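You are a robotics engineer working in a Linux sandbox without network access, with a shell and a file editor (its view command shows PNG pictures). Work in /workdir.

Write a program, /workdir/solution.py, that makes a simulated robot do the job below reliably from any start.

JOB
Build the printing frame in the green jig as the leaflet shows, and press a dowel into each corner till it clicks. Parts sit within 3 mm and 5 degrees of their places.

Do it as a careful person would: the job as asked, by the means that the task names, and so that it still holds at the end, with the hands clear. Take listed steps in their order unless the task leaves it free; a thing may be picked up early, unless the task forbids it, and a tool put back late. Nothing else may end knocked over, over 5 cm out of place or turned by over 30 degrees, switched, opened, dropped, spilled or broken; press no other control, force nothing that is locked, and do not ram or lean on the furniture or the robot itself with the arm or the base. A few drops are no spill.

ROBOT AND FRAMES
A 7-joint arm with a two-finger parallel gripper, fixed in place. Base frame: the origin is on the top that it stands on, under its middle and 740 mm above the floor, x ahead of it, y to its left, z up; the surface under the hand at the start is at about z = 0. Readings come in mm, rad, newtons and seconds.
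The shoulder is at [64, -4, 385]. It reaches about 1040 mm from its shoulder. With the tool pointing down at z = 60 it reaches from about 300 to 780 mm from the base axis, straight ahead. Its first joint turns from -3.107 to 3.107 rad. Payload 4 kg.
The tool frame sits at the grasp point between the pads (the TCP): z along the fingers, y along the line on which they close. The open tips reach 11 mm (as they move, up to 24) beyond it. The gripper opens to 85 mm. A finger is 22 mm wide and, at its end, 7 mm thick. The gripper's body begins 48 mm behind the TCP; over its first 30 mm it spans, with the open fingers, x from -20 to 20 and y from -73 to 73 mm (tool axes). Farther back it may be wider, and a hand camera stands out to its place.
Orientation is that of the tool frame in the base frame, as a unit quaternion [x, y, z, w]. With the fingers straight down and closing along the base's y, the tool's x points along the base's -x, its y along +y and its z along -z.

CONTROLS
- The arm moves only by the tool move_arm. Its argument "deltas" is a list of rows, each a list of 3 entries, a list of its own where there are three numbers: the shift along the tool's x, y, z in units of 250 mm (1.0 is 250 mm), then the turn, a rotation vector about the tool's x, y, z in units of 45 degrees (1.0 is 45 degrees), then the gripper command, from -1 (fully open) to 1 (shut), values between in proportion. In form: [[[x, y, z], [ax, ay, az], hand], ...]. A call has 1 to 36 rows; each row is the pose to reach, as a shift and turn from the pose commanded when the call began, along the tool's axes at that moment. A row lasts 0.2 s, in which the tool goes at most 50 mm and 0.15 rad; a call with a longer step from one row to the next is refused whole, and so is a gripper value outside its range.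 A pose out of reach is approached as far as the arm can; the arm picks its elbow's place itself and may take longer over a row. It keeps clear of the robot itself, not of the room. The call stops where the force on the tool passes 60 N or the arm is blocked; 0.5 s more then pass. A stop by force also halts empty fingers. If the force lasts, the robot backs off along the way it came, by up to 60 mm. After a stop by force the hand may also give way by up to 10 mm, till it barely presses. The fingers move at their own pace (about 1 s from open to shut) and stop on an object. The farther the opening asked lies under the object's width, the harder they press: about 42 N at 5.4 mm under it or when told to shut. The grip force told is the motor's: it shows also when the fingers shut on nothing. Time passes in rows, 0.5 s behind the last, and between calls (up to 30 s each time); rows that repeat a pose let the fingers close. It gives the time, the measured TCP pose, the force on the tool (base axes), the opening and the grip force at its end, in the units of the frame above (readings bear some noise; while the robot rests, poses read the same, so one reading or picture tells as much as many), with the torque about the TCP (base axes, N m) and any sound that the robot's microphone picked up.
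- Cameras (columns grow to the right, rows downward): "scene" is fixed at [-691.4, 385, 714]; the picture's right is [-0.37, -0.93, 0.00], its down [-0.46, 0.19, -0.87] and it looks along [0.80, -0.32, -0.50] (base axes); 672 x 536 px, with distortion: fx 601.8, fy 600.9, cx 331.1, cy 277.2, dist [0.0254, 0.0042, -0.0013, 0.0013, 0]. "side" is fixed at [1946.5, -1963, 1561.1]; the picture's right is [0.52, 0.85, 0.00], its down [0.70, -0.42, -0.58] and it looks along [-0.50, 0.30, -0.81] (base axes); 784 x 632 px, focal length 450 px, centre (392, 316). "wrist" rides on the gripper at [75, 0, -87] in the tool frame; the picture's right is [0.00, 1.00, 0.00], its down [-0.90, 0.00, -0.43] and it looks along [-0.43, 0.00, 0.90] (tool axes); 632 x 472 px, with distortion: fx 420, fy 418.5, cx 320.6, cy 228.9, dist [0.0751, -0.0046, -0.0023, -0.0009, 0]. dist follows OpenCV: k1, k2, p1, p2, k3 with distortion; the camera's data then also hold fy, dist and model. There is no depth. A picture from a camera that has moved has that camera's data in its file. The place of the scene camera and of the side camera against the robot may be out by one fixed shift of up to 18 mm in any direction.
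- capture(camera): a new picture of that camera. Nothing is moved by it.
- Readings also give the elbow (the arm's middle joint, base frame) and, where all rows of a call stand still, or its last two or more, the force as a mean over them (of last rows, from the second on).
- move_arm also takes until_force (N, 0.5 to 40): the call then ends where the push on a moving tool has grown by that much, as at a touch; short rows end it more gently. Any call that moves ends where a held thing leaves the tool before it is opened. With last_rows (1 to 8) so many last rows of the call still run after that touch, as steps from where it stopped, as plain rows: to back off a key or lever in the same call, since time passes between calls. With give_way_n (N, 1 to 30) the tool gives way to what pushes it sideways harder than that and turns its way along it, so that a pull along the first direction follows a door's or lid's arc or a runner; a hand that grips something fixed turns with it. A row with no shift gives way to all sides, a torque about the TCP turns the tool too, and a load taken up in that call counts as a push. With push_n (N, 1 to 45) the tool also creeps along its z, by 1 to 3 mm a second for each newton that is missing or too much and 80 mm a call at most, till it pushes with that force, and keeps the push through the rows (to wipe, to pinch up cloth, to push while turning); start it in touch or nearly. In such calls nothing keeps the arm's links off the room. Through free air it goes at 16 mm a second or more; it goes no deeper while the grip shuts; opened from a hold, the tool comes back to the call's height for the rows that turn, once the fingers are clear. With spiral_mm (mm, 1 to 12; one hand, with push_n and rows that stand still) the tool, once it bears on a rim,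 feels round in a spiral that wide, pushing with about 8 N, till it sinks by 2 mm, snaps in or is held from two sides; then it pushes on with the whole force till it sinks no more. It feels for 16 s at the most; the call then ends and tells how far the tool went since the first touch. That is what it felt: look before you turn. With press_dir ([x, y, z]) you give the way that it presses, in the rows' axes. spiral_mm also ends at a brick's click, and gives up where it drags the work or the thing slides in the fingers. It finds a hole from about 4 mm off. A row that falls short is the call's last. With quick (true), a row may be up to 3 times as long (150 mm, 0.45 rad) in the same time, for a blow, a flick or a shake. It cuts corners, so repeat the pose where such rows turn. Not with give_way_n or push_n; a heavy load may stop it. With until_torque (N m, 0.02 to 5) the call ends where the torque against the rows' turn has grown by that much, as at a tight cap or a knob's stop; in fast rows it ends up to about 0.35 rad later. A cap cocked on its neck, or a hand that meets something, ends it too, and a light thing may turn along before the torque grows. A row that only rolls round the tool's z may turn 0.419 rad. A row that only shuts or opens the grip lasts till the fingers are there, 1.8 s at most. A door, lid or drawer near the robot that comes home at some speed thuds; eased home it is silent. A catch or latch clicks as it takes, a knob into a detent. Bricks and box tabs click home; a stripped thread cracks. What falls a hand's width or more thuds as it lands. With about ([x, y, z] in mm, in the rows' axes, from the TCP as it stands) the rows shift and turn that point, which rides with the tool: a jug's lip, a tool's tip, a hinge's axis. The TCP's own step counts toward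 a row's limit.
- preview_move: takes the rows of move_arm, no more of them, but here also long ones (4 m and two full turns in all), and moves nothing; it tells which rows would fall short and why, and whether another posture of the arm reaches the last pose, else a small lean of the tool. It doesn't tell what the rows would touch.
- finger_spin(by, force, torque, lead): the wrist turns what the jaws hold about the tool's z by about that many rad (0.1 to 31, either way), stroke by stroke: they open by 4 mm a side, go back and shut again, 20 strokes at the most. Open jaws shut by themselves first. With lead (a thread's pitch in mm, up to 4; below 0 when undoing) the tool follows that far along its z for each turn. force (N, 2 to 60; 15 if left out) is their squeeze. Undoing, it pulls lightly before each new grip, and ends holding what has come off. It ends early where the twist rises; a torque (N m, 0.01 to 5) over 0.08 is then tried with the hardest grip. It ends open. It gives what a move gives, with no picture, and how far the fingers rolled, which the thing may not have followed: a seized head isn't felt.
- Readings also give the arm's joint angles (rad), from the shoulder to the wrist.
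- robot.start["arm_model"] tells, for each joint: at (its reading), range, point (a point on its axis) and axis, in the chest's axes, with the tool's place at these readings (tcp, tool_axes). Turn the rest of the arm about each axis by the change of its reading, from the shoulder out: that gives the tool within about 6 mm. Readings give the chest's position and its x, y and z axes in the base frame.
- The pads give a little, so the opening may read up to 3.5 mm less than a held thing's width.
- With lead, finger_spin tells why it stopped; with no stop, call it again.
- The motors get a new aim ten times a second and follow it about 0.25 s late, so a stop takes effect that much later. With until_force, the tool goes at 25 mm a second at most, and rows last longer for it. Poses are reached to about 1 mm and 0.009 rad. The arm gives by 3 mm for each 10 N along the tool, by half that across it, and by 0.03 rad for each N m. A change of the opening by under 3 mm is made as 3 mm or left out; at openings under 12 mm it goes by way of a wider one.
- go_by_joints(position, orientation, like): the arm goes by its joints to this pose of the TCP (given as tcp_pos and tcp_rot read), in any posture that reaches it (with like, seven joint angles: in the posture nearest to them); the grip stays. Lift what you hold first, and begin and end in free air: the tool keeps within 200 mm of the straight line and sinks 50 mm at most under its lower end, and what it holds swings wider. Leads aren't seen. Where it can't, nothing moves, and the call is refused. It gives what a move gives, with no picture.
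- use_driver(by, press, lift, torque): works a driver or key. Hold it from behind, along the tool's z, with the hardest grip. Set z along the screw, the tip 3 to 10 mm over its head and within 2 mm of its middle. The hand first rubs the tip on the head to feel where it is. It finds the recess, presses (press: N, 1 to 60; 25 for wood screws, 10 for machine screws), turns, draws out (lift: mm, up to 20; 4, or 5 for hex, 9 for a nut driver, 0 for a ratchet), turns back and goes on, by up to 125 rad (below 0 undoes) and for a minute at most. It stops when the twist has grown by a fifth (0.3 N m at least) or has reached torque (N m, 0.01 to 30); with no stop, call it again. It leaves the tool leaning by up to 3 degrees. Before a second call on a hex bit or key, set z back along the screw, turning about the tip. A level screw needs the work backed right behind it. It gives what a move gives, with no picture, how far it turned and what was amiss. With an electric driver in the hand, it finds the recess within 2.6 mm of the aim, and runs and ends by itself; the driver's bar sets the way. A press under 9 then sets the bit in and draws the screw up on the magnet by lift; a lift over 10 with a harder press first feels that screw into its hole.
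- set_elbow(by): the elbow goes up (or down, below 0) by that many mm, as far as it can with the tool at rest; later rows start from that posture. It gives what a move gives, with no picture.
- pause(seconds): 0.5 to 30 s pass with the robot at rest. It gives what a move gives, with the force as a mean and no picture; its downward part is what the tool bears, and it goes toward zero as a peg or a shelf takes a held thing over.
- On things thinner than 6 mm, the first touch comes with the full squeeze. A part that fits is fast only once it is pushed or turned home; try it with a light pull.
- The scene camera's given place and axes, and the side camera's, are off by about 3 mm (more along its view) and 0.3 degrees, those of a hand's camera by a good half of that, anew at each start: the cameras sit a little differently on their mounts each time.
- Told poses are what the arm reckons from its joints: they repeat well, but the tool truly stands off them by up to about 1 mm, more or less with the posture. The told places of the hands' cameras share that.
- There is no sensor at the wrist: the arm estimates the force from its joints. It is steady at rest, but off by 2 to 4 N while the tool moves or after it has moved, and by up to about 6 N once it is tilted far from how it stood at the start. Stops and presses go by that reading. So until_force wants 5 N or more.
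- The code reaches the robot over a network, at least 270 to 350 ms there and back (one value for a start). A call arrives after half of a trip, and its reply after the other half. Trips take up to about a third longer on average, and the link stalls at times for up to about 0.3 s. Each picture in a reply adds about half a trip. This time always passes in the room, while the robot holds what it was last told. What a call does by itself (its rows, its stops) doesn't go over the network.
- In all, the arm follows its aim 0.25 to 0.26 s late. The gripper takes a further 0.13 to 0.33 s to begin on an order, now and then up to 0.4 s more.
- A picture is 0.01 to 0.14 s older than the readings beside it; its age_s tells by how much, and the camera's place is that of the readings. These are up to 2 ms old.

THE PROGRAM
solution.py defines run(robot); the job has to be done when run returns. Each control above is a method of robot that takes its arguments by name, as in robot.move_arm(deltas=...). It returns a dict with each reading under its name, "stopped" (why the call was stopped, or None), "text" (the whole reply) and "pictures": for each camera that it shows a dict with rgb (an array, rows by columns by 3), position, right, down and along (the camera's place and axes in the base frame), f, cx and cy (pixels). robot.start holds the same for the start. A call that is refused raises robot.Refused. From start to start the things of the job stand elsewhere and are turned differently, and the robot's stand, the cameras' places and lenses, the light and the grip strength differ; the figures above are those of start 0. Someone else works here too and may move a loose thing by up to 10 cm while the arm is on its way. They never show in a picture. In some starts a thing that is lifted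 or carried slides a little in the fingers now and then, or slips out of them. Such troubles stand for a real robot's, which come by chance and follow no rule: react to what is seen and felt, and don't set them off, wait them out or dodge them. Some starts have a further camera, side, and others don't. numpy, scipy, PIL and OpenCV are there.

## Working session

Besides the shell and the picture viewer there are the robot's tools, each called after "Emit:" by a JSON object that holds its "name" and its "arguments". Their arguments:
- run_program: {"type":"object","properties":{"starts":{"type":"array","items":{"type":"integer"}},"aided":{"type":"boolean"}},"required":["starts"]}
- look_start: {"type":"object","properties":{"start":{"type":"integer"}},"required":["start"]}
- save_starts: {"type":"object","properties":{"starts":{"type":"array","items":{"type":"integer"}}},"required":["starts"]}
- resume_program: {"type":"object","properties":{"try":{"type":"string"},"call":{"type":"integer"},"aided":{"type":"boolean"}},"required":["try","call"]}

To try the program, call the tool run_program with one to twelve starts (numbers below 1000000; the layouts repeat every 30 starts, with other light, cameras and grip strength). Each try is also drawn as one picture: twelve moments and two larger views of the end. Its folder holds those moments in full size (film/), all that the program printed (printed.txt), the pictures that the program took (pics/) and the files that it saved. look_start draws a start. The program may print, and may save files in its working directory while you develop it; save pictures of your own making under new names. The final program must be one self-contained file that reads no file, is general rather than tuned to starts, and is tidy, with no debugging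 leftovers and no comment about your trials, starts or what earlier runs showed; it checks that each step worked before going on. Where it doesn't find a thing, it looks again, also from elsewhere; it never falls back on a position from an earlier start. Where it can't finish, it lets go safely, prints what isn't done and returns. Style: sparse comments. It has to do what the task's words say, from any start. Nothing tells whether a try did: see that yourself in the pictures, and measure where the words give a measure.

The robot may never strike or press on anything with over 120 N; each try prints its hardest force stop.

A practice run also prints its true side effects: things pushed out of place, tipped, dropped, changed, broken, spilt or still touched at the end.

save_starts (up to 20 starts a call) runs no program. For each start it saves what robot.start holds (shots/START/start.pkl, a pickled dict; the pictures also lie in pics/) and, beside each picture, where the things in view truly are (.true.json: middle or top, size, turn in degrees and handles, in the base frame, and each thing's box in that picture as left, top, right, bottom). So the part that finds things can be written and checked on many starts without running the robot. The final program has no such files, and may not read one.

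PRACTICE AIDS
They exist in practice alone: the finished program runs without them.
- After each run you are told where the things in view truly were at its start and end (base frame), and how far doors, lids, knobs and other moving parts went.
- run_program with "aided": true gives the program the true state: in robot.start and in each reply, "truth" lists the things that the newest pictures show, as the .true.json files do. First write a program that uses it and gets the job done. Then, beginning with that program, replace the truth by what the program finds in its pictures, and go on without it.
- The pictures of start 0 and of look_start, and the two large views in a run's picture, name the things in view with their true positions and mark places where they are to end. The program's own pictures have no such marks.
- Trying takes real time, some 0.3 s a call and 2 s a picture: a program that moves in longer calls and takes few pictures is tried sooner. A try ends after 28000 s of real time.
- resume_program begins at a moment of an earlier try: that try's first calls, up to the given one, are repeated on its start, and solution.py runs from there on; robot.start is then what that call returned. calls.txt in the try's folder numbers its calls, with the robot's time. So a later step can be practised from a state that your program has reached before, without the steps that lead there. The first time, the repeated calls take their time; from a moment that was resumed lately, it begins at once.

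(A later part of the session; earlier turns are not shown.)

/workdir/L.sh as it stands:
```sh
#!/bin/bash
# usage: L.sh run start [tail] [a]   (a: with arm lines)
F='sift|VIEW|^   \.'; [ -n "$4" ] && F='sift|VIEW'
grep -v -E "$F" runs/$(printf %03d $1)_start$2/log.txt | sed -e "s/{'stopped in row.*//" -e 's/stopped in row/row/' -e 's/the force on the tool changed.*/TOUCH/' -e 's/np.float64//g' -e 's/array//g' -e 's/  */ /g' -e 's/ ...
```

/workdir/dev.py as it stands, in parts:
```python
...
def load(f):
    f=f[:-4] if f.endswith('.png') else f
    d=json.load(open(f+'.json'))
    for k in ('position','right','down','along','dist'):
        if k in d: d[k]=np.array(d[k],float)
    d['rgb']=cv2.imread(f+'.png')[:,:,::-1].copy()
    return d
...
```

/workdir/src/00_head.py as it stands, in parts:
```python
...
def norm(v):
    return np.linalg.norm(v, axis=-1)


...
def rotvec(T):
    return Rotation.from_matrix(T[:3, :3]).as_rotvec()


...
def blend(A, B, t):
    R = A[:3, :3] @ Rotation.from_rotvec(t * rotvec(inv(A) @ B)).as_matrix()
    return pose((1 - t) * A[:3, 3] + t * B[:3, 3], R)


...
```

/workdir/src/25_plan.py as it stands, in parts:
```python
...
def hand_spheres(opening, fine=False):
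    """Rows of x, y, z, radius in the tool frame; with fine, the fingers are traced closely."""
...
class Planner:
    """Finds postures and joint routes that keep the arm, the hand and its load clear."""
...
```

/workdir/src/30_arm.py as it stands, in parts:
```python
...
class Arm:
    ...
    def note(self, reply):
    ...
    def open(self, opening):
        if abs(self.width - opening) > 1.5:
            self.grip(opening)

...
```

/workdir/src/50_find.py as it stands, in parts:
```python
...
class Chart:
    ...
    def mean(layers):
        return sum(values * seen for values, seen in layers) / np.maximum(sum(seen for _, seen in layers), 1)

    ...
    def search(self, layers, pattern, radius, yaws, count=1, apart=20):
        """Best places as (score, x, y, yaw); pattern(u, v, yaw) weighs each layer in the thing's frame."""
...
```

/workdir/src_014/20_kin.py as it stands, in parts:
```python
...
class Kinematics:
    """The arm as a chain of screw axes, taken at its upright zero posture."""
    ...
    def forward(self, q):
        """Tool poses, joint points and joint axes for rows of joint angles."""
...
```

View /workdir/v/a.png

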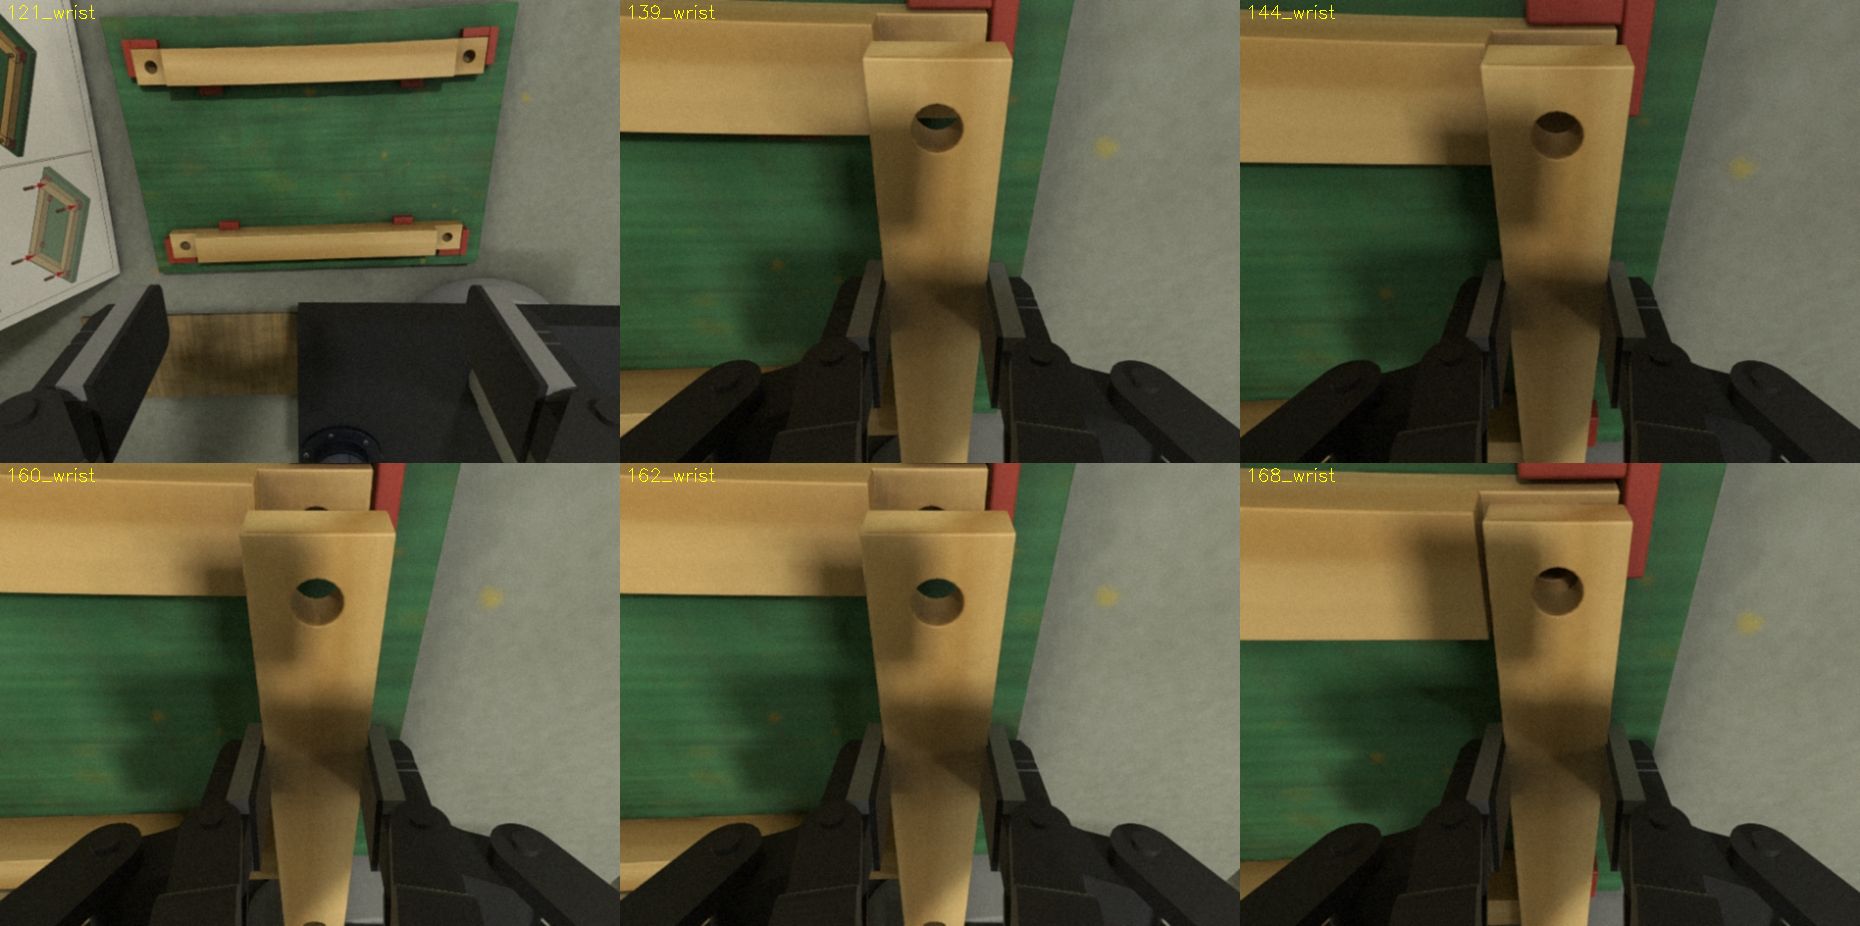

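```bash
cd /workdir; cat > t11.py <<'E'
exec(open('lib.py').read())
d=pickle.load(open('runs/018_start0/state_bars.pkl','rb')); k=Kinematics(d['start']); P=Planner(k)
for q in [[0.48,0.61,0.03,2.21,1.43,0.09,-0.23],[0.34,0.62,-0.12,2.18,1.29,0.22,-0.22],[0.14,0.62,-0.17,2.19,1.29,0.25,-0.32],[0.49,0.65,-0.33,2.07,1.01,0.45,-0.11]]:
    T,p,_=k.forward(q); print(T[0,:3,3],T[0,:3,2],T[0,:3,0],p[0,5],P.gap(np.array([q]),hand_spheres(10.)))
print(k.low,k.high)
E
python3 t11.py; grep -n -A3 "refused" runs/018_start0/log.txt | sed -n 1,12p | cut -c1-150; grep -c refused runs/018_start*/log.txt; grep -c "joint move off" runs/018_start*/log.txt; grep -h "joint move off" runs/018_start*/log.txt | cut -c1-250
```

```text
[463.57 163.11 138.1 ] [ 0.32  0.04 -0.95] [-0.07  1.    0.02] [365.17 151.32 431.3 ] [69.67]
[471.82 140.92 138.6 ] [ 0.31 -0.01 -0.95] [0.11 0.99 0.02] [376.57 145.57 433.04] [70.22]
[481.1   70.11 137.64] [ 0.29 -0.07 -0.96] [0.36 0.93 0.04] [392.54  91.33 433.44] [69.33]
[422.04 249.71 145.36] [ 0.26 -0.01 -0.97] [ 0.02  1.   -0.  ] [342.62 252.35 444.48] [77.18]
[-3.05 -2.2  -3.05  0.03 -3.05 -2.04 -3.05] [3.05 2.2  3.05 2.53 3.05 2.04 3.05]
1909:refused it found no way there; nothing moved [ 0.48  0.61  0.03  2.21  1.43  0.09 -0.23]
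1910:refused it found no way there; nothing moved [ 0.34  0.62 -0.12  2.18  1.29  0.22 -0.22]
1911:refused it found no way there; nothing moved [ 0.24  0.62 -0.14  2.18  1.3   0.24 -0.28]
1912:refused it found no way there; nothing moved [ 0.14  0.62 -0.17  2.19  1.29  0.25 -0.32]
1913:refused it found no way there; nothing moved [ 0.48  0.6   0.02  2.21  1.6   0.   -0.42]
1914-TROUBLE there is no way for the arm
1915-   . 1123.70 [382.8 173.9 136.2] [ 0.01  0.23 -0.97] F [ 1.8 -0.9 -1. ] w 9.90  
1916-   . 1130.40 [273.1 241.5 125.5] [-0.63  0.33 -0.71] F [3.2 0.3 0.6] w 9.90  
--
2010:refused it found no way there; nothing moved [ 0.59  0.67 -0.05  2.05  1.41  0.03 -0.16]
2011:refused it found no way there; nothing moved [ 0.36  0.7  -0.3   2.03  1.31  0.26 -0.17]
2012:refused it found no way there; nothing moved [ 0.49  0.65 -0.33  2.07  1.01  0.45 -0.11]
runs/018_start0/log.txt:20
runs/018_start1/log.txt:0
runs/018_start12/log.txt:1
runs/018_start18/log.txt:2
runs/018_start0/log.txt:0
runs/018_start1/log.txt:0
runs/018_start12/log.txt:0
runs/018_start18/log.txt:0
```

```bash
cd /workdir; python3 - <<'E'
import re
for s in (0,1,12,18):
    L=open(f'runs/018_start{s}/log.txt').read().split('\n')
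    for i,l in enumerate(L):
        m=re.search(r'F \[([^\]]*)\]',l)
        if m and (max(abs(float(x)) for x in m.group(1).split())>40 or '60 N' in l or 'blocked' in l): print(s,i,l[:230])
E
./L.sh 18 18 1000 | awk '/STATE/{f=1} f' | grep -v -E '^check|^rack fit|^inspect|^loose' | cut -c1-125 | grep -E "hover|TROUBLE|=====|choose.*\(" | head -70
```

```text
1 1287    . 703.50 [576.3   3.4  84.4] [ 0.  0. -1.] F [-11.1   1.1  40.8] w 0.00  
18 902    . 694.10 [412.9 205.6  85.5] [ 0.01  0.   -1.  ] F [-6.1 -2.4 42.4] w 0.00  
18 903    . 695.80 [413.1 205.9  85.3] [ 0.01  0.   -1.  ] F [-7.4 -2.9 46.9] w 0.00  
18 904    . 697.40 [413.3 206.1  84.9] [ 0.01  0.   -1.  ] F [-7.9 -2.1 51.1] w 0.00  
18 905    . 699.00 [413.6 206.3  84.7] [ 0.01  0.   -1.  ] F [-9.  -2.7 55.7] w 0.00  
===== dowel [([-136. , -86. , 40.5]), ([-136. , 86. , 40.5]), ([136. , -86. , 40.5]), ([136. , 86. , 40.5])]
choose [470.56 215.89 12.76] ((1.2), (0.5), 10.0, (26.0), ([3.25, -0. , 30.04]), ([-0.51, 0.03, -0.86]), 4)
hover fit 0.41 0.11 [470.52 215.92 10.21] [-0.04 0.03 -2.55] [1.68 -0.12 -0.03]
TROUBLE the dowel is not where it was
===== dowel [([-136. , -86. , 40.5]), ([-136. , 86. , 40.5]), ([136. , -86. , 40.5]), ([136. , 86. , 40.5])]
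choose [488.73 273.45 22.81] ((1.3), (0.5), 10.0, (26.0), ([3.25, -0. , 30.04]), ([-0.5 , -0.04, -0.87]), 4)
hover fit 0.37 0.08 [488.75 274.32 24.19] [0.02 0.88 1.38] [-0.44 0.06 -0.]
TROUBLE the dowel is not where it was
===== dowel [([-136. , -86. , 40.5]), ([-136. , 86. , 40.5]), ([136. , -86. , 40.5]), ([136. , 86. , 40.5])]
choose [460.3 408.36 18.49] ((1.6), (0.5), 10.0, (26.0), ([-3.25, -0. , 30.04]), ([0.36, 0.01, -0.93]), 4)
hover fit 0.76 0.78 [460.66 406.9 21.14] [0.36 -1.46 2.64] [4.48 -1.02 -0.72]
choose [460.66 406.9 21.14] ((1.6), (0.5), 10.0, (26.0), ([-3.25, -0. , 30.04]), ([0.38, 0.08, -0.92]), 5)
hover fit 0.83 0.81 [459. 405.95 22.32] [-1.66 -0.95 1.18] [3.63 -2.82 -0.78]
choose [459. 405.95 22.32] ((1.5), (0.5), 10.0, (26.0), ([3.25, -0. , 30.04]), ([-0.57, 0.14, -0.81]), 4)
hover fit 0.42 0.13 [458.76 405.81 19.49] [-0.24 -0.14 -2.83] [0.11 -0.16 -0.04]
TROUBLE the dowel is not where it was
===== dowel [([-136. , -86. , 40.5]), ([-136. , 86. , 40.5]), ([136. , -86. , 40.5]), ([136. , 86. , 40.5])]
choose [478.24 166.57 4.9] ((1.7), (0.0), 10.0, (26.0), ([-0.75, -0. , 27.6]), ([-0.09, -0.63, -0.77]), 2)
hover fit 0.92 1.00 [478.24 168.3 5.01] [-0. 1.72 0.11] [-5.55 0.71 -0.46]
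choose [478.24 168.3 5.01] ((2.2), (0.5), 10.0, (26.0), ([-0.51, -0. , 26.69]), ([-0.1 , -0.64, -0.77]), 4)
hover fit 1.00 1.00 [478.31 168.27 5.] [0.08 -0.03 -0.01] [0.01 -0. 0.12]
===== dowel [([-136. , -86. , 40.5]), ([-136. , 86. , 40.5]), ([136. , -86. , 40.5]), ([136. , 86. , 40.5])]
===== dowel [([-136. , 86. , 40.5]), ([136. , -86. , 40.5]), ([136. , 86. , 40.5])]
choose [489.1 277.01 20.95] ((0.5), (0.0), 10.0, (26.0), ([0. , -0. , 27.41]), ([0.1 , -0.01, -0.99]), 1)
hover fit 0.52 0.21 [488.97 276.79 21.21] [-0.13 -0.22 0.26] [0.67 -0.37 0.07]
TROUBLE the dowel is not where it was
===== dowel [([-136. , 86. , 40.5]), ([136. , -86. , 40.5]), ([136. , 86. , 40.5])]
choose [457.79 410.78 5.] ((3.5), (2.4), 34.0, (50.7364817766693), ([8. , 0. , 18.18]), ([-0., -0., -1.]), 1)
hover fit 0.75 0.76 [458.46 410.51 5.] [0.67 -0.27 -0.] [-0.01 0. -0.09]
===== dowel [([-136. , 86. , 40.5]), ([136. , -86. , 40.5]), ([136. , 86. , 40.5])]
choose [274.9 289.81 25.] ((0.7), (0.0), 10.0, (26.0), ([-0.75, -0. , 27.6]), ([0.24, -0.66, -0.71]), 1)
hover fit 0.99 1.00 [274.71 290.11 25.01] [-0.19 0.3 0.] [0.02 0.01 0.04]
===== dowel [([-136. , 86. , 40.5]), ([136. , -86. , 40.5]), ([136. , 86. , 40.5])]
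===== dowel [([136. , -86. , 40.5]), ([136. , 86. , 40.5])]
choose [471.55 213.15 5.] ((2.0), (1.3), 34.0, (49.0), ([4. , 0. , 18.18]), ([-0., 0., -1.]), 2)
hover fit 0.98 0.99 [470.3 213.62 5.01] [-1.24 0.47 0.01] [-0.02 -0. -0.27]
===== dowel [([136. , -86. , 40.5]), ([136. , 86. , 40.5])]
choose [274.08 290.48 25.] ((0.7), (0.0), 10.0, (26.0), ([-0.75, -0. , 27.6]), ([-0.71, 0. , -0.71]), 1)
hover fit 0.97 1.00 [274.75 290.54 25.01] [0.67 0.06 0.] [-0. -0.03 0.12]
===== dowel [([136. , -86. , 40.5]), ([136. , 86. , 40.5])]
===== dowel [([136. , 86. , 40.5])]
choose [488.85 274.03 11.] ((3.9), (2.4), 34.0, (50.7364817766693), ([8. , 0. , 18.18]), ([0., 0., -1.]), 2)
hover fit 0.89 0.87 [488.43 273.93 11.] [-0.42 -0.1 0.] [0.01 -0. 0.28]
===== dowel [([136. , 86. , 40.5])]
choose [275.18 290.68 36.3] ((0.7), (0.0), 10.0, (26.0), ([0. , -0. , 27.41]), ([-0.04, 0.02, -1.]), 1)
hover fit 0.80 0.85 [273.71 290.77 35.83] [-1.47 0.09 -0.47] [-2.71 -3.55 0.04]
choose [273.71 290.77 35.83] ((0.7), (0.0), 10.0, (26.0), ([0. , -0. , 27.41]), ([0.02, -0.03, -1.]), 1)
hover fit 0.87 0.90 [272.45 291.51 35.02] [-1.26 0.75 -0.81] [-2.92 -2.91 0.02]
choose [272.45 291.51 35.02] ((0.5), (0.0), 10.0, (26.0), ([0. , -0. , 27.41]), ([0.07, -0.08, -0.99]), 1)
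hover fit 0.87 0.87 [271.73 292.3 33.97] [-0.71 0.78 -1.04] [-2.58 -2.64 0.02]
choose [271.73 292.3 33.97] ((0.4), (0.0), 10.0, (26.0), ([0. , -0. , 27.41]), ([0.12, -0.12, -0.99]), 1)
TROUBLE no grip reaches the dowel
===== dowel [([136. , 86. , 40.5])]
choose [274.66 290.73 36.64] ((0.7), (0.0), 10.0, (26.0), ([0. , -0. , 27.41]), ([0.01, 0.01, -1.]), 1)
hover fit 0.85 0.84 [273.58 291.15 35.74] [-1.08 0.42 -0.89] [-2.91 -6.3 -0.09]
choose [273.58 291.15 35.74] ((0.7), (0.0), 10.0, (26.0), ([0. , -0. , 27.41]), ([0.12, -0.04, -0.99]), 1)
hover fit 0.89 0.90 [272.48 291.7 34.73] [-1.09 0.55 -1.02] [-2.89 -2.92 -0.22]
choose [272.48 291.7 34.73] ((0.5), (0.0), 10.0, (26.0), ([0. , -0. , 27.41]), ([0.17, -0.09, -0.98]), 1)
hover fit 0.87 0.88 [271.67 292.03 34.53] [-0.81 0.34 -0.2] [-2.51 -2.43 -0.2]
choose [271.67 292.03 34.53] ((0.5), (0.0), 10.0, (26.0), ([0. , -0. , 27.41]), ([0.21, -0.13, -0.97]), 1)
TROUBLE no grip reaches the dowel
===== dowel [([136. , 86. , 40.5])]
choose [275.16 290.46 36.62] ((0.7), (0.0), 10.0, (26.0), ([0. , -0. , 27.41]), ([-0. , 0.01, -1.]), 1)
hover fit 0.85 0.85 [273.86 291.04 35.57] [-1.3 0.58 -1.05] [-2.97 -7.24 -0.08]
choose [273.86 291.04 35.57] ((0.7), (0.0), 10.0, (26.0), ([0. , -0. , 27.41]), ([0.12, -0.04, -0.99]), 1)
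hover fit 0.86 0.86 [272.36 291.45 34.52] [-1.5 0.41 -1.05] [-3.14 -3.09 -0.27]
choose [272.36 291.45 34.52] ((0.5), (0.0), 10.0, (26.0), ([0. , -0. , 27.41]), ([0.18, -0.1 , -0.98]), 1)
hover fit 0.89 0.91 [271.56 291.93 34.01] [-0.8 0.48 -0.51] [-2.46 -2.45 -0.21]
choose [271.56 291.93 34.01] ((0.5), (0.0), 10.0, (26.0), ([0. , -0. , 27.41]), ([0.22, -0.14, -0.97]), 1)
TROUBLE no grip reaches the dowel
```

```bash
cd /workdir; grep -h -B1 -A2 "refused" runs/018_start{12,18}/log.txt | cut -c1-150; grep -h "refused" runs/01[0-7]*/log.txt runs/00*/log.txt 2>/dev/null| cut -c1-150 | head -20; sed -n 890,925p runs/018_start18/log.txt | cut -c1-140; sed -n 1280,1292p runs/018_start1/log.txt | cut -c1-140
```

```text
   . 533.80 [598.6 301.2 124.3] [ 0.5  -0.07 -0.86] F [-0.6 -0.6  0.1] w 10.10  
refused it found no way there; nothing moved [ 0.81  0.72  0.32  1.95 -1.16  0.46 -0.25]
   . 537.30 [394.3 295.6 138.4] [-0.08 -0.13 -0.99] F [-1.4 -0.2  0. ] w 10.10  
   . 539.80 [208.7 325.7 151.3] [-0.71  0.   -0.71] F [0.  1.4 1.4] w 10.10  
--
   . 416.70 [644.2 272.4 121.3] [ 0.53 -0.16 -0.83] F [ 0.2 -0.5  0. ] w 10.00  
refused it found no way there; nothing moved [ 0.66  0.87  0.04  1.67 -1.49 -0.07  0.07]
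   . 420.70 [373.7 207.7 135.8] [-0.2  -0.19 -0.96] F [0.2 1.1 1.8] w 10.00  
   . 423.60 [158.4 204.6 150.3] [-0.77 -0.   -0.64] F [0.2 1.  3.3] w 10.00  
--
   . 547.40 [400.4 489.8 258.3] [ 0.33  0.27 -0.91] F [-1.6 -3.7  0.6] w 10.00  
refused it found no way there; nothing moved [ 0.91  0.6  -0.1   1.73 -1.58  0.06 -0.1 ]
   . 552.20 [156.2 367.9 151.1] [-0.65  0.27 -0.71] F [-0.5 -1.   3.8] w 10.00  
VIEW 65 [156.4  367.7  150.91] axis [-0.66  0.27 -0.7 ] w 10.00
   . 676.40 [410.7 203.4 151.5] [-0. -0. -1.] F [-0.9 -0.4  0.5] w 0.00  
VIEW 71 [410.59 203.67 151.61] axis [-0. -0. -1.] w 0.00
sight dowel 0.96 [ 0.21 -1.36 49.4 ] [-0.   -0.02  1.  ]
   . 678.40 [410.2 203.9 103.9] [-0.  0. -1.] F [-0.5  0.5  2.1] w 0.00  
   . 680.70 [411.  204.8  90.1] [ 0.  0. -1.] F [-0.9 -0.6  3.3] w 0.00 stopped in row 7: the force on the tool changed by as much as was as
   . 682.20 [411.8 204.9  89.8] [ 0.  0. -1.] F [-1.1 -1.   3.2] w 0.00 stopped in row 3: the force on the tool changed by as much as was as
press touch 0 [1.37 0.97 8.1 ] [-1.1 -1.   3.2]
   . 684.20 [411.6 204.7  88.1] [ 0.  0. -1.] F [-1.2 -1.  14.4] w 0.00  
   . 686.00 [411.9 205.1  86.7] [ 0.01  0.   -1.  ] F [-1.4 -0.2 20.1] w 0.00  
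   . 687.60 [412.2 205.1  86.5] [ 0.01  0.   -1.  ] F [-3.8 -0.7 27. ] w 0.00  
   . 689.30 [412.3 205.1  86.3] [ 0.01  0.   -1.  ] F [-3.8 -1.1 30.8] w 0.00  
   . 690.90 [412.5 205.3  86. ] [ 0.01  0.   -1.  ] F [-4.7 -1.6 35.3] w 0.00  
   . 692.50 [412.6 205.5  85.5] [ 0.01  0.   -1.  ] F [-5.6 -2.  39.5] w 0.00  
   . 694.10 [412.9 205.6  85.5] [ 0.01  0.   -1.  ] F [-6.1 -2.4 42.4] w 0.00  
   . 695.80 [413.1 205.9  85.3] [ 0.01  0.   -1.  ] F [-7.4 -2.9 46.9] w 0.00  
   . 697.40 [413.3 206.1  84.9] [ 0.01  0.   -1.  ] F [-7.9 -2.1 51.1] w 0.00  
   . 699.00 [413.6 206.3  84.7] [ 0.01  0.   -1.  ] F [-9.  -2.7 55.7] w 0.00  
pushed False 3.00 [-9.  -2.7 55.7]
   . 700.00 [412.7 205.6  82.2] [ 0.01  0.   -1.  ] F [-1.9 -0.1  5.6] w 0.00 stopped in row 1: the force on the tool passed its limit at 76
   . 701.60 [410.3 204.5 150.7] [ 0.  0. -1.] F [0.5 0.8 0.4] w 0.00  {'stops so far': '1, the hardest at 76 N'}
===== dowel [array([136. ,  86. ,  40.5])]
choose [488.85 274.03  11.  ] None
choose [488.85 274.03  11.  ] (np.float64(3.9), np.float64(2.4), 34.0, np.float64(50.7364817766693), array([ 8.  ,  0.  , 18.18]), array([ 0
   . 705.40 [410.3 204.5 150.3] [ 0.  0. -1.] F [0.4 0.6 0.3] w 50.80  {'stops so far': '1, the hardest at 76 N'}
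   . 708.30 [443.1 235.8 129.2] [-0.02 -0.   -1.  ] F [-1.  -1.1  0.9] w 50.80  {'stops so far': '1, the hardest at 76 N'}
   . 711.20 [480.7 274.7 109.4] [-0. -0. -1.] F [0.2 0.5 1.5] w 50.80  {'stops so far': '1, the hardest at 76 N'}
VIEW 72 [480.87 274.41 109.63] axis [-0.01 -0.   -1.  ] w 50.80
hover fit 0.89 0.87 [488.43 273.93  11.  ] [-0.42 -0.1   0.  ] [ 0.01 -0.    0.28]
   . 713.20 [481.  274.7  60.8] [-0. -0. -1.] F [-1.5  0.7  0.7] w 50.80  {'stops so far': '1, the hardest at 76 N'}
   . 714.60 [480.4 274.4  46.1] [-0. -0. -1.] F [0.3 0.3 2.2] w 50.80  {'stops so far': '1, the hardest at 76 N'}
   . 716.00 [480.6 274.5  33. ] [-0. -0. -1.] F [ 0.5 -0.4  3.1] w 50.80  {'stops so far': '1, the hardest at 76 N'}
   . 718.60 [480.6 274.5  26.7] [-0. -0. -1.] F [-1.  -0.5  3.2] w 50.80 stopped in row 8: the force on the tool changed by as much as was a
   . 720.20 [480.7 274.8  26.7] [-0. -0. -1.] F [-0.5 -0.6  3. ] w 50.80 stopped in row 3: the force on the tool changed by as much as was a
touch at True [ 0.26  0.36 -2.48] 2.66
   . 721.20 [480.3 274.6  29.4] [-0. -0. -1.] F [-0.8  0.3  1.1] w 50.80  {'stops so far': '1, the hardest at 76 N'}
   . 722.90 [480.5 274.9  29.5] [-0. -0. -1.] F [-0.6  0.4  0.7] w 34.50  {'stops so far': '1, the hardest at 76 N'}
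   . 690.50 [575.5   3.3  87.6] [ 0.  0. -1.] F [-3.1 -0.7 14.9] w 0.00  
   . 692.10 [575.7   3.3  87.4] [ 0.  0. -1.] F [-4.5 -0.8 18.6] w 0.00  
   . 693.70 [575.9   3.3  87.1] [ 0. -0. -1.] F [-6.5 -0.7 24.2] w 0.00  
   . 695.30 [575.8   3.1  86.1] [ 0. -0. -1.] F [-6.9  0.4 25.7] w 0.00  
   . 697.00 [575.8   3.1  85.7] [ 0.  0. -1.] F [-7.1  1.3 29.2] w 0.00  
   . 698.60 [575.9   3.1  85.5] [ 0.  0. -1.] F [-8.1  1.2 31.3] w 0.00  
   . 700.20 [576.1   3.2  85.2] [ 0.  0. -1.] F [-9.2  1.3 34.9] w 0.00  
   . 701.90 [576.1   3.4  84.7] [ 0. -0. -1.] F [-10.    0.3  38.5] w 0.00  
   . 703.50 [576.3   3.4  84.4] [ 0.  0. -1.] F [-11.1   1.1  40.8] w 0.00  
pushed False 2.70 [-11.1   1.1  40.8]
   . 705.30 [572.6   3.   87.4] [-0.  0. -1.] F [-0.2  1.2 -0.9] w 0.00  
   . 706.90 [574.    2.3  86.6] [-0.  0. -1.] F [ 0.1  0.8 -1.4] w 0.00 stopped in row 4: the force on the tool changed by as much as was as
   . 712.80 [573.9   2.6  87. ] [ 0.  0. -1.] F [-1.   0.2  3.8] w 0.00  
```

```bash
cd /workdir; for s in 1 12; do echo START $s; ./L.sh 18 $s 2000 | grep -v -E '^check|^rack fit|^inspect|^loose' | cut -c1-115 | grep -E -B2 "TROUBLE" | grep -v '^--' | head -75; done
```

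```text
START 1
choose [329.96 275.82 18.06] ((0.6), (0.0), 28.0, (46.0), ([-56. , 0. , 20.84]), ([0., 0., -1.]), 1)
hover fit 0.99 1.00 [329.39 275.92 17.53] [-0.57 0.1 -0.53] [0.12 0.07 0.]
TROUBLE the long bar slipped out of the fingers
choose [687.65 -237.98 17.94] ((1.1), (0.0), 28.0, (46.0), ([-28. , 0. , 20.84]), ([0., 0., -1.]), 1)
hover fit 1.00 1.00 [687.83 -238.4 17.67] [0.18 -0.42 -0.26] [0.26 0.4 0.]
TROUBLE the short bar slipped out of the fingers
hover fit 0.77 0.74 [700.46 -185.09 15.75] [-2.06 0.6 -5.7] [2. -1.82 -0.43]
choose [700.46 -185.09 15.75] ((1.0), (0.3), 10.0, (26.0), ([-1.25, -0. , 29.06]), ([0.32, 0.28, -0.9]), 2)
TROUBLE no grip reaches the dowel
hover fit 0.69 0.74 [668.25 -208.54 16.34] [1.35 0.27 3.55] [-5.64 2.95 -0.86]
choose [668.25 -208.54 16.34] ((0.8), (0.3), 10.0, (26.0), ([-1.25, -0. , 29.06]), ([0.1 , -0.03, -0.99]), 2)
TROUBLE no grip reaches the dowel
hover fit 0.98 0.97 [707.96 -181.62 10.99] [0.92 0.07 -0.01] [0. -0.01 -0.06]
touch at False [0.14 -0.01 -3.27] 2.66
TROUBLE the dowel slipped out of the fingers
choose [718.97 -191.34 22.6] ((0.8), (0.0), 10.0, (26.0), ([0. , -0. , 27.41]), ([0.02, -0.01, -1.]), 1)
hover fit 0.50 0.22 [718.8 -190.26 20.97] [-0.17 1.08 -1.63] [-4.18 -1.45 -0.07]
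TROUBLE the dowel is not where it was
choose [719.49 -193.1 22.48] ((1.1), (0.0), 10.0, (26.0), ([0. , -0. , 27.41]), ([-0.02, 0.02, -1.]), 1)
hover fit 0.42 0.16 [719.66 -194.1 25.48] [0.17 -1.01 3.] [1.41 -0.02 -0.03]
TROUBLE the dowel is not where it was
choose [719.28 -192.51 22.35] ((0.8), (0.0), 10.0, (26.0), ([0. , -0. , 27.41]), ([0.02, -0.03, -1.]), 1)
hover fit 0.42 0.19 [719.53 -193.96 25.31] [0.25 -1.45 2.96] [-0.01 1.03 -0.03]
TROUBLE the dowel is not where it was
choose [719.07 -190.9 22.14] ((0.9), (0.0), 10.0, (26.0), ([0. , -0. , 27.41]), ([-0.02, 0.01, -1.]), 1)
hover fit 0.37 0.22 [718.85 -190.18 20.45] [-0.22 0.72 -1.69] [-1.3 -0.37 0.02]
TROUBLE the dowel is not where it was
choose [719.8 -192.53 22.59] ((0.8), (0.0), 10.0, (26.0), ([0. , -0. , 27.41]), ([0. , -0.01, -1.]), 1)
hover fit 0.41 0.17 [719.21 -192.21 20.82] [-0.59 0.32 -1.77] [1.35 2.12 -0.01]
TROUBLE the dowel is not where it was
choose [719.45 -191.97 22.49] ((0.8), (0.0), 10.0, (26.0), ([0. , -0. , 27.41]), ([0., 0., -1.]), 1)
hover fit 0.49 0.22 [719.36 -191.24 21.09] [-0.09 0.73 -1.4] [-2.85 -0.93 -0.01]
TROUBLE the dowel is not where it was
choose [719.59 -192.36 22.64] ((0.8), (0.0), 10.0, (26.0), ([0. , -0. , 27.41]), ([0., 0., -1.]), 1)
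hover fit 0.42 0.20 [719.57 -192.68 20.96] [-0.02 -0.32 -1.69] [0.7 1.11 0.]
TROUBLE the dowel is not where it was
choose [719.11 -191.95 22.29] ((0.8), (0.0), 10.0, (26.0), ([0. , -0. , 27.41]), ([0.01, -0.03, -1.]), 1)
hover fit 0.31 0.15 [718.92 -193.5 23.92] [-0.19 -1.55 1.63] [0.93 2.06 -0.05]
TROUBLE the dowel is not where it was
choose [719.28 -191.73 22.61] ((0.8), (0.0), 10.0, (26.0), ([0. , -0. , 27.41]), ([0., -0., -1.]), 1)
hover fit 0.45 0.18 [719.29 -193.22 24.63] [0.01 -1.5 2.02] [3.39 1.54 -0.]
TROUBLE the dowel is not where it was
choose [718.88 -192.56 22.68] ((1.0), (0.0), 10.0, (26.0), ([0. , -0. , 27.41]), ([-0.02, 0.01, -1.]), 1)
hover fit 0.43 0.17 [719.22 -193.56 25.38] [0.33 -1. 2.7] [4.47 0.71 -0.08]
TROUBLE the dowel is not where it was
choose [719.54 -193.51 22.65] ((0.8), (0.0), 10.0, (26.0), ([0. , -0. , 27.41]), ([-0., 0., -1.]), 1)
hover fit 0.42 0.17 [719.63 -194.2 25.65] [0.09 -0.69 3.] [1.1 0.51 -0.]
TROUBLE the dowel is not where it was
choose [719.54 -193.44 22.49] ((0.8), (0.0), 10.0, (26.0), ([0. , -0. , 27.41]), ([0.01, 0. , -1.]), 1)
hover fit 0.41 0.19 [719.37 -193.7 24.78] [-0.17 -0.27 2.28] [2.9 1.94 0.02]
TROUBLE the dowel is not where it was
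choose [719.38 -193.28 22.75] ((0.8), (0.0), 10.0, (26.0), ([0. , -0. , 27.41]), ([-0. , -0.01, -1.]), 1)
hover fit 0.32 0.18 [719.46 -193.39 20.66] [0.08 -0.12 -2.1] [0.2 0.12 -0.]
TROUBLE the dowel is not where it was
choose [719.19 -192.36 22.86] ((0.8), (0.0), 10.0, (26.0), ([0. , -0. , 27.41]), ([-0.01, -0.01, -1.]), 1)
hover fit 0.42 0.20 [719.06 -192.63 20.38] [-0.12 -0.27 -2.48] [0.8 0.94 -0.01]
TROUBLE the dowel is not where it was
START 12
hover fit 0.89 0.88 [583.04 324.81 11.] [0.11 -1.33 0.] [-0.03 -0.02 -0.07]
touch at True [0.61 -0. -0.56] 0.31
TROUBLE the fingers did not close on the dowel
hover fit 0.75 0.76 [611.66 233.76 23.24] [-0.88 -0.23 -2.56] [6.98 4.57 -0.85]
choose [611.66 233.76 23.24] ((1.6), (0.5), 10.0, (26.0), ([-3.25, -0. , 30.04]), ([0.24, 0.23, -0.94]), 4)
TROUBLE no grip reaches the dowel
choose [550.73 184.66 22.59] ((1.1), (0.5), 10.0, (26.0), ([3.25, -0. , 30.04]), ([-0.51, -0.07, -0.86]), 4)
hover fit 0.66 0.50 [550.13 185.19 19.45] [-0.6 0.54 -3.14] [-2.25 -0.34 0.05]
TROUBLE the dowel is not where it was
hover fit 0.57 0.62 [546.46 186.03 18.88] [-0.36 0.79 -0.05] [0.19 0.29 0.01]
touch at False [0.12 0.12 4.04] 0.43
TROUBLE the fingers did not close on the dowel
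hover fit 0.71 0.62 [551.95 185.89 28.95] [0.06 -0.16 -0.82] [-0.49 -2.54 0.33]
touch at False [0.22 -0.16 4.19] 0.43
TROUBLE the fingers did not close on the dowel
hover fit 0.66 0.56 [547.95 185.63 21.31] [0.28 1.08 -0.82] [1.32 1.95 -0.08]
touch at False [-0.01 -0.3 4.03] 0.43
TROUBLE the fingers did not close on the dowel
choose [506.65 356.96 4.92] ((5.0), (2.4), 34.0, (49.0), ([8. , 0. , 20.68]), ([0. , -0.11, -0.99]), 2)
hover fit 0.54 0.36 [507.24 355.72 5.01] [0.59 -1.24 0.09] [6.26 0.11 -0.8]
TROUBLE the dowel is not where it was
hover fit 0.78 0.66 [322.09 241.95 31.28] [-1.5 1.53 -3.26] [-2.06 -5.36 -0.51]
choose [322.09 241.95 31.28] ((1.2), (0.0), 10.0, (26.0), ([0. , -0. , 27.41]), ([0.28, -0.02, -0.96]), 1)
TROUBLE no grip reaches the dowel
hover fit 0.91 0.96 [322.05 241.74 33.08] [0.44 0.1 1.08] [0.88 -1.2 0.49]
touch at False [-0.1 -0.22 4.06] 0.40
TROUBLE the fingers did not close on the dowel
hover fit 0.65 0.68 [190.34 326.84 54.51] [-0.65 0.21 -2.07] [1.79 0.27 -0.12]
touch at False [0.23 0.22 3.75] 0.43
TROUBLE the fingers did not close on the dowel
hover fit 0.67 0.69 [190.07 326.91 54.06] [-0.28 0.08 -0.45] [0.19 -0.26 -0.04]
touch at False [-0.07 0.23 4.] 0.43
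TROUBLE the fingers did not close on the dowel
```

```bash
cd /workdir; cat > solution.py <<'E'
exec(open('/workdir/lib.py').read())
def run(robot):
    global LOGF
    LOGF=open('log.txt','w')
    a=Arm(robot); rng=np.random.default_rng(1); k=a.kin; R=[]
    def go(q):
        T=k.forward(q)[0][0]; q0=a.q.copy()
        try:
            a.note(robot.go_by_joints(position=T[:3,3].tolist(),like=list(map(float,q)),orientation=Rotation.from_matrix(T[:3,:3]).as_quat().tolist())); ok=1
        except robot.Refused as why: ok=0
        R.append(np.r_[ok,q0,q,a.q]); return ok
    go(np.array([0.48,0.45,0.03,1.9,0.0,0.8,1.5])); go(np.array([0.48,0.45,0.03,2.0,0.7,0.6,0.5]))
    n=0
    while n<260:
        q=np.array([0.35,0.6,0,2.1,1.3,0.2,-0.2])+rng.uniform(-1,1,7)*[0.2,0.15,0.3,0.25,1.0,0.7,1.0]
        T=k.forward(q)[0][0]
        if not(130<T[2,3]<260 and 350<T[0,3]<600 and -50<T[1,3]<230 and T[2,2]<-0.7) or np.abs(q-a.q).max()>1: continue
        n+=1; go(q)
    np.save('R.npy',R)
E
```

```text
(no output)
```

Emit:
{"name": "run_program", "arguments": {"starts": [0]}}

```text
start 0: the program ran to its end; ended at 788 s after 262 calls; force stops 0; side effects: none; picture: runs/019_start0/film.png
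truly, at the start (base frame, mm): frame jig middle [258.0, 201.0, 16.0], turned -88.0 degrees; long frame bar middle [-39.0, 315.0, 18.0], turned 91.0 degrees; short frame bar middle [596.0, 247.0, 18.0], turned 95.0 degrees; long frame bar middle [27.0, 316.0, 18.0], turned 91.0 degrees; short frame bar middle [658.0, 253.0, 18.0], turned 95.0 degrees; beech dowel middle [513.0, 187.0, 11.0], turned 178.0 degrees; beech dowel middle [540.0, 345.0, 11.0], turned 34.0 degrees; beech dowel middle [559.0, 133.0, 11.0], turned 63.0 degrees; beech dowel middle [557.0, 174.0, 11.0], turned 1.0 degrees; frame leaflet middle [331.0, 508.0, 133.0], turned -2.0 degrees; dowel board middle [595.0, 247.0, 9.0], turned 5.0 degrees
truly, at the end (base frame, mm): frame jig middle [258.0, 201.0, 16.0], turned -88.0 degrees; long frame bar middle [-39.0, 315.0, 18.0], turned 91.0 degrees; short frame bar middle [596.0, 247.0, 18.0], turned 95.0 degrees; long frame bar middle [27.0, 316.0, 18.0], turned 91.0 degrees; short frame bar middle [658.0, 253.0, 18.0], turned 95.0 degrees; beech dowel middle [513.0, 187.0, 11.0], turned 178.0 degrees; beech dowel middle [540.0, 345.0, 11.0], turned 34.0 degrees; beech dowel middle [559.0, 133.0, 11.0], turned 63.0 degrees; beech dowel middle [557.0, 174.0, 11.0], turned 1.0 degrees; dowel board middle [595.0, 247.0, 9.0], turned 5.0 degrees; frame leaflet middle [331.0, 508.0, 133.0], turned -2.0 degrees
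```

```bash
cd /workdir; cat > t11.py <<'E'
exec(open('lib.py').read())
d=pickle.load(open('runs/018_start0/state_bars.pkl','rb')); k=Kinematics(d['start'])
R=np.load('runs/019_start0/R.npy'); print(len(R),R[:,0].mean())
for r in R[R[:,0]==0][:25]: print('NO ',r[1:8],r[8:15],k.forward(r[8:15])[0][0,:3,3])
ok=R[R[:,0]==1]; dev=np.abs(ok[:,8:15]-ok[:,15:]).max(1); print(np.percentile(dev,[50,90,99,100]))
for lo,hi in [(-1,-.3),(-.3,-.1),(-.1,.1),(.1,.3),(.3,.5),(.5,1)]:
    m=(R[:,13]>lo)&(R[:,13]<=hi); print(lo,hi,m.sum(),R[m,0].mean())
E
python3 t11.py
```

```text
262 1.0
[0.02 0.06 0.12 0.18]
-1 -0.3 17 1.0
-0.3 -0.1 34 1.0
-0.1 0.1 28 1.0
0.1 0.3 51 1.0
0.3 0.5 54 1.0
0.5 1 78 1.0
```

```bash
cd /workdir; grep -n -E " 11(1[0-9]|2[0-9])\.[0-9] s" runs/018_start0/calls.txt; cat > solution.py <<'E'
exec(open('/workdir/lib.py').read())
def run(robot):
    d=pickle.load(open('/workdir/runs/018_start0/state_bars.pkl','rb')); k=Kinematics(d['start']); rng=np.random.default_rng(1)
    q0=np.array(robot.start['joint angles']); print('q0',q0,robot.start['tcp_pos']); now=[q0]; R=[]
    def go(q,like=True):
        T=k.forward(q)[0][0]; a=now[0]
        try:
            r=robot.go_by_joints(position=T[:3,3].tolist(),orientation=Rotation.from_matrix(T[:3,:3]).as_quat().tolist(),**(dict(like=list(map(float,q))) if like else {})); ok=1; now[0]=np.array(r['joint angles'])
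        except robot.Refused as why: ok=0
        R.append(np.r_[ok,a,q,now[0]]); return ok
    q1=np.array([0.48,0.61,0.03,2.21,1.43,0.09,-0.23])
    for t in (1,0.75,0.5,0.25):
        ok=go(q0+t*(q1-q0)); print(t,ok,now[0])
        if ok: print(' back',go(q0))
    n=0
    while n<200:
        q=np.array([0.35,0.6,0,2.1,1.3,0.2,-0.2])+rng.uniform(-1,1,7)*[0.2,0.15,0.3,0.25,1.0,0.7,1.0]
        T=k.forward(q)[0][0]
        if not(130<T[2,3]<260 and 350<T[0,3]<600 and -50<T[1,3]<230 and T[2,2]<-0.7) or np.abs(q-now[0]).max()>1: continue
        n+=1; go(q)
    np.save('R.npy',R)
E
```

```text
529:529 1110.7 s move_arm
530:530 1112.3 s move_arm
531:531 1114.0 s move_arm
532:532 1116.4 s move_arm
533:533 1120.5 s go_by_joints
534:534 1123.7 s move_arm
```

Emit:
{"name": "resume_program", "arguments": {"try": "018_start0", "call": 533}}

```text
start 0: the program ran to its end; ended at 1710 s after 207 calls; force stops 0; side effects: none; picture: runs/020_start0/film.png
truly, at the start (base frame, mm): frame jig middle [258.0, 201.0, 16.0], turned -88.0 degrees; long frame bar middle [-39.0, 315.0, 18.0], turned 91.0 degrees; short frame bar middle [596.0, 247.0, 18.0], turned 95.0 degrees; long frame bar middle [27.0, 316.0, 18.0], turned 91.0 degrees; short frame bar middle [658.0, 253.0, 18.0], turned 95.0 degrees; beech dowel middle [513.0, 187.0, 11.0], turned 178.0 degrees; beech dowel middle [540.0, 345.0, 11.0], turned 34.0 degrees; beech dowel middle [559.0, 133.0, 11.0], turned 63.0 degrees; beech dowel middle [557.0, 174.0, 11.0], turned 1.0 degrees; frame leaflet middle [331.0, 508.0, 133.0], turned -2.0 degrees; dowel board middle [595.0, 247.0, 9.0], turned 5.0 degrees
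truly, at the end (base frame, mm): frame jig middle [258.0, 201.0, 16.0], turned -88.0 degrees; long frame bar middle [171.0, 197.0, 33.0], turned 92.0 degrees; short frame bar middle [264.0, 64.0, 33.0], turned -178.0 degrees; long frame bar middle [344.0, 204.0, 33.0], turned 92.0 degrees; short frame bar middle [252.0, 336.0, 33.0], turned -177.0 degrees; beech dowel middle [513.0, 187.0, 11.0], turned 178.0 degrees; beech dowel middle [557.0, 175.0, 11.0], turned 1.0 degrees; dowel board middle [595.0, 247.0, 9.0], turned 5.0 degrees; frame leaflet middle [331.0, 508.0, 133.0], turned -2.0 degrees
q0 [ 0.5   0.6   0.26  2.23  2.14 -0.43 -0.66] [383.6, 173.9, 133.5]
1 0 [ 0.5   0.6   0.26  2.23  2.14 -0.43 -0.66]
0.75 1 [ 0.47  0.61  0.07  2.21  1.68 -0.03 -0.41]
 back 1
0.5 1 [ 0.49  0.61  0.15  2.22  1.79 -0.17 -0.46]
 back 1
0.25 1 [ 0.49  0.6   0.2   2.23  1.96 -0.29 -0.56]
 back 1
```

```bash
cd /workdir; cat > t11.py <<'E'
exec(open('lib.py').read())
d=pickle.load(open('runs/018_start0/state_bars.pkl','rb')); k=Kinematics(d['start'])
R=np.load('runs/020_start0/R.npy'); print(len(R),R[:,0].mean())
def feats(r):
    a,b=r[1:8],r[8:15]; t=np.linspace(0,1,11); T=k.forward(a+t[:,None]*(b-a))[0]
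    dev=max(norm(rotvec(inv(blend(T[0],T[-1],s))@P)) for s,P in zip(t,T))
    return np.array([np.degrees(dev),np.degrees(norm(rotvec(inv(T[0])@T[-1]))),np.degrees(np.arccos(T[0,:3,2]@T[-1,:3,2])),min(T[0,2,3],T[-1,2,3])-T[:,2,3].min(),np.abs(b-a).max(),T[-1,2,3],T[0,2,3]])
for r in R[R[:,0]==0][:25]: print('NO ',r[1:8],r[8:15],feats(r))
F=np.array([feats(r) for r in R[R[:,0]==1]]); print(np.percentile(F,[0,50,90,100],axis=0))
E
python3 t11.py
```

```text
207 0.9178743961352657
NO  [ 0.5   0.6   0.26  2.23  2.14 -0.43 -0.66] [ 0.48  0.61  0.03  2.21  1.43  0.09 -0.23] [  4.07  22.5   20.83   0.05   0.71 138.1  133.81]
NO  [ 0.5   0.66  0.2   1.95  1.87 -0.25 -1.  ] [ 0.33  0.63  0.2   2.21  1.03  0.13 -0.46] [  4.    38.66  26.75   0.     0.84 134.94 176.11]
NO  [ 0.5   0.66  0.2   1.95  1.87 -0.25 -1.  ] [ 0.46  0.69  0.16  2.15  2.14  0.47 -0.2 ] [  2.53  71.09  35.13  16.33   0.8  183.31 176.11]
NO  [ 0.5   0.66  0.2   1.95  1.87 -0.25 -1.  ] [ 0.35  0.46 -0.    2.34  0.87  0.55 -0.31] [  9.7   45.61  40.87   0.     1.   183.53 176.11]
NO  [ 0.23  0.65  0.06  1.93  2.18 -0.3  -0.16] [ 0.26  0.54 -0.24  2.22  1.6   0.35 -1.13] [  2.15  80.73  19.31   0.     0.97 182.42 172.28]
NO  [ 0.47  0.7   0.21  2.07  1.75  0.14 -0.63] [0.41 0.73 0.18 1.99 0.76 0.58 0.21] [  6.11  29.79  28.25   0.     0.99 140.84 143.36]
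NO  [ 0.47  0.7   0.21  2.07  1.75  0.14 -0.63] [ 0.5   0.55 -0.11  2.25  0.94  0.53 -0.46] [  3.51  27.98  17.33   0.     0.81 160.11 143.36]
NO  [ 0.2   0.58 -0.23  2.12  1.54  0.31 -1.05] [ 0.48  0.52  0.18  2.17  1.9   0.06 -0.3 ] [  0.76  65.54   3.08   0.     0.75 195.6  180.23]
NO  [ 0.3   0.49 -0.02  2.34  1.49  0.3   0.78] [ 0.47  0.58  0.16  1.97  2.11 -0.11  0.76] [  3.04  42.94  23.51   0.     0.62 212.36 172.23]
NO  [ 0.26  0.53 -0.11  2.09  0.72 -0.13  0.56] [ 0.47  0.63 -0.17  2.25  1.23  0.74  0.13] [  7.83  53.75  48.02  19.91   0.87 167.02 227.14]
NO  [ 0.23  0.54  0.02  2.05  1.61 -0.18 -0.26] [ 0.2   0.52 -0.27  2.34  0.77  0.04 -0.71] [  3.64  68.58  17.28   0.     0.84 156.78 219.03]
NO  [ 0.23  0.54  0.02  2.05  1.61 -0.18 -0.26] [ 0.24  0.59 -0.16  2.23  0.8  -0.13 -1.18] [  3.04  95.14   9.68   0.     0.91 159.59 219.03]
NO  [ 0.23  0.54  0.02  2.05  1.61 -0.18 -0.26] [ 0.51  0.46 -0.11  2.17  0.96  0.34 -0.47] [  2.29  35.4   18.22   0.     0.65 201.26 219.03]
NO  [ 0.23  0.54  0.02  2.05  1.61 -0.18 -0.26] [ 0.29  0.65 -0.17  2.1   0.94  0.37 -0.04] [  3.64  32.07  27.41   0.     0.67 132.11 219.03]
NO  [ 0.23  0.54  0.02  2.05  1.61 -0.18 -0.26] [0.3  0.53 0.11 2.   1.04 0.51 0.15] [  4.8   41.01  39.68   0.     0.7  232.39 219.03]
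NO  [ 0.23  0.54  0.02  2.05  1.61 -0.18 -0.26] [ 0.23  0.57 -0.23  2.13  1.75  0.46 -1.19] [  4.2   43.85  23.43   7.29   0.92 205.68 219.03]
NO  [ 0.55  0.54  0.16  2.31  1.82  0.23 -0.09] [ 0.32  0.51 -0.01  2.26  2.07 -0.38 -0.69] [  3.26  43.93  36.24  11.94   0.6  170.14 166.83]
[[  0.07   6.8    3.19   0.     0.13 131.2  131.26]
 [  1.82  37.78  17.29   0.     0.71 173.9  173.71]
 [  4.85  75.52  36.04   6.96   0.95 223.32 223.85]
 [ 10.04 118.05  48.7   41.04   1.   254.53 254.47]]
```

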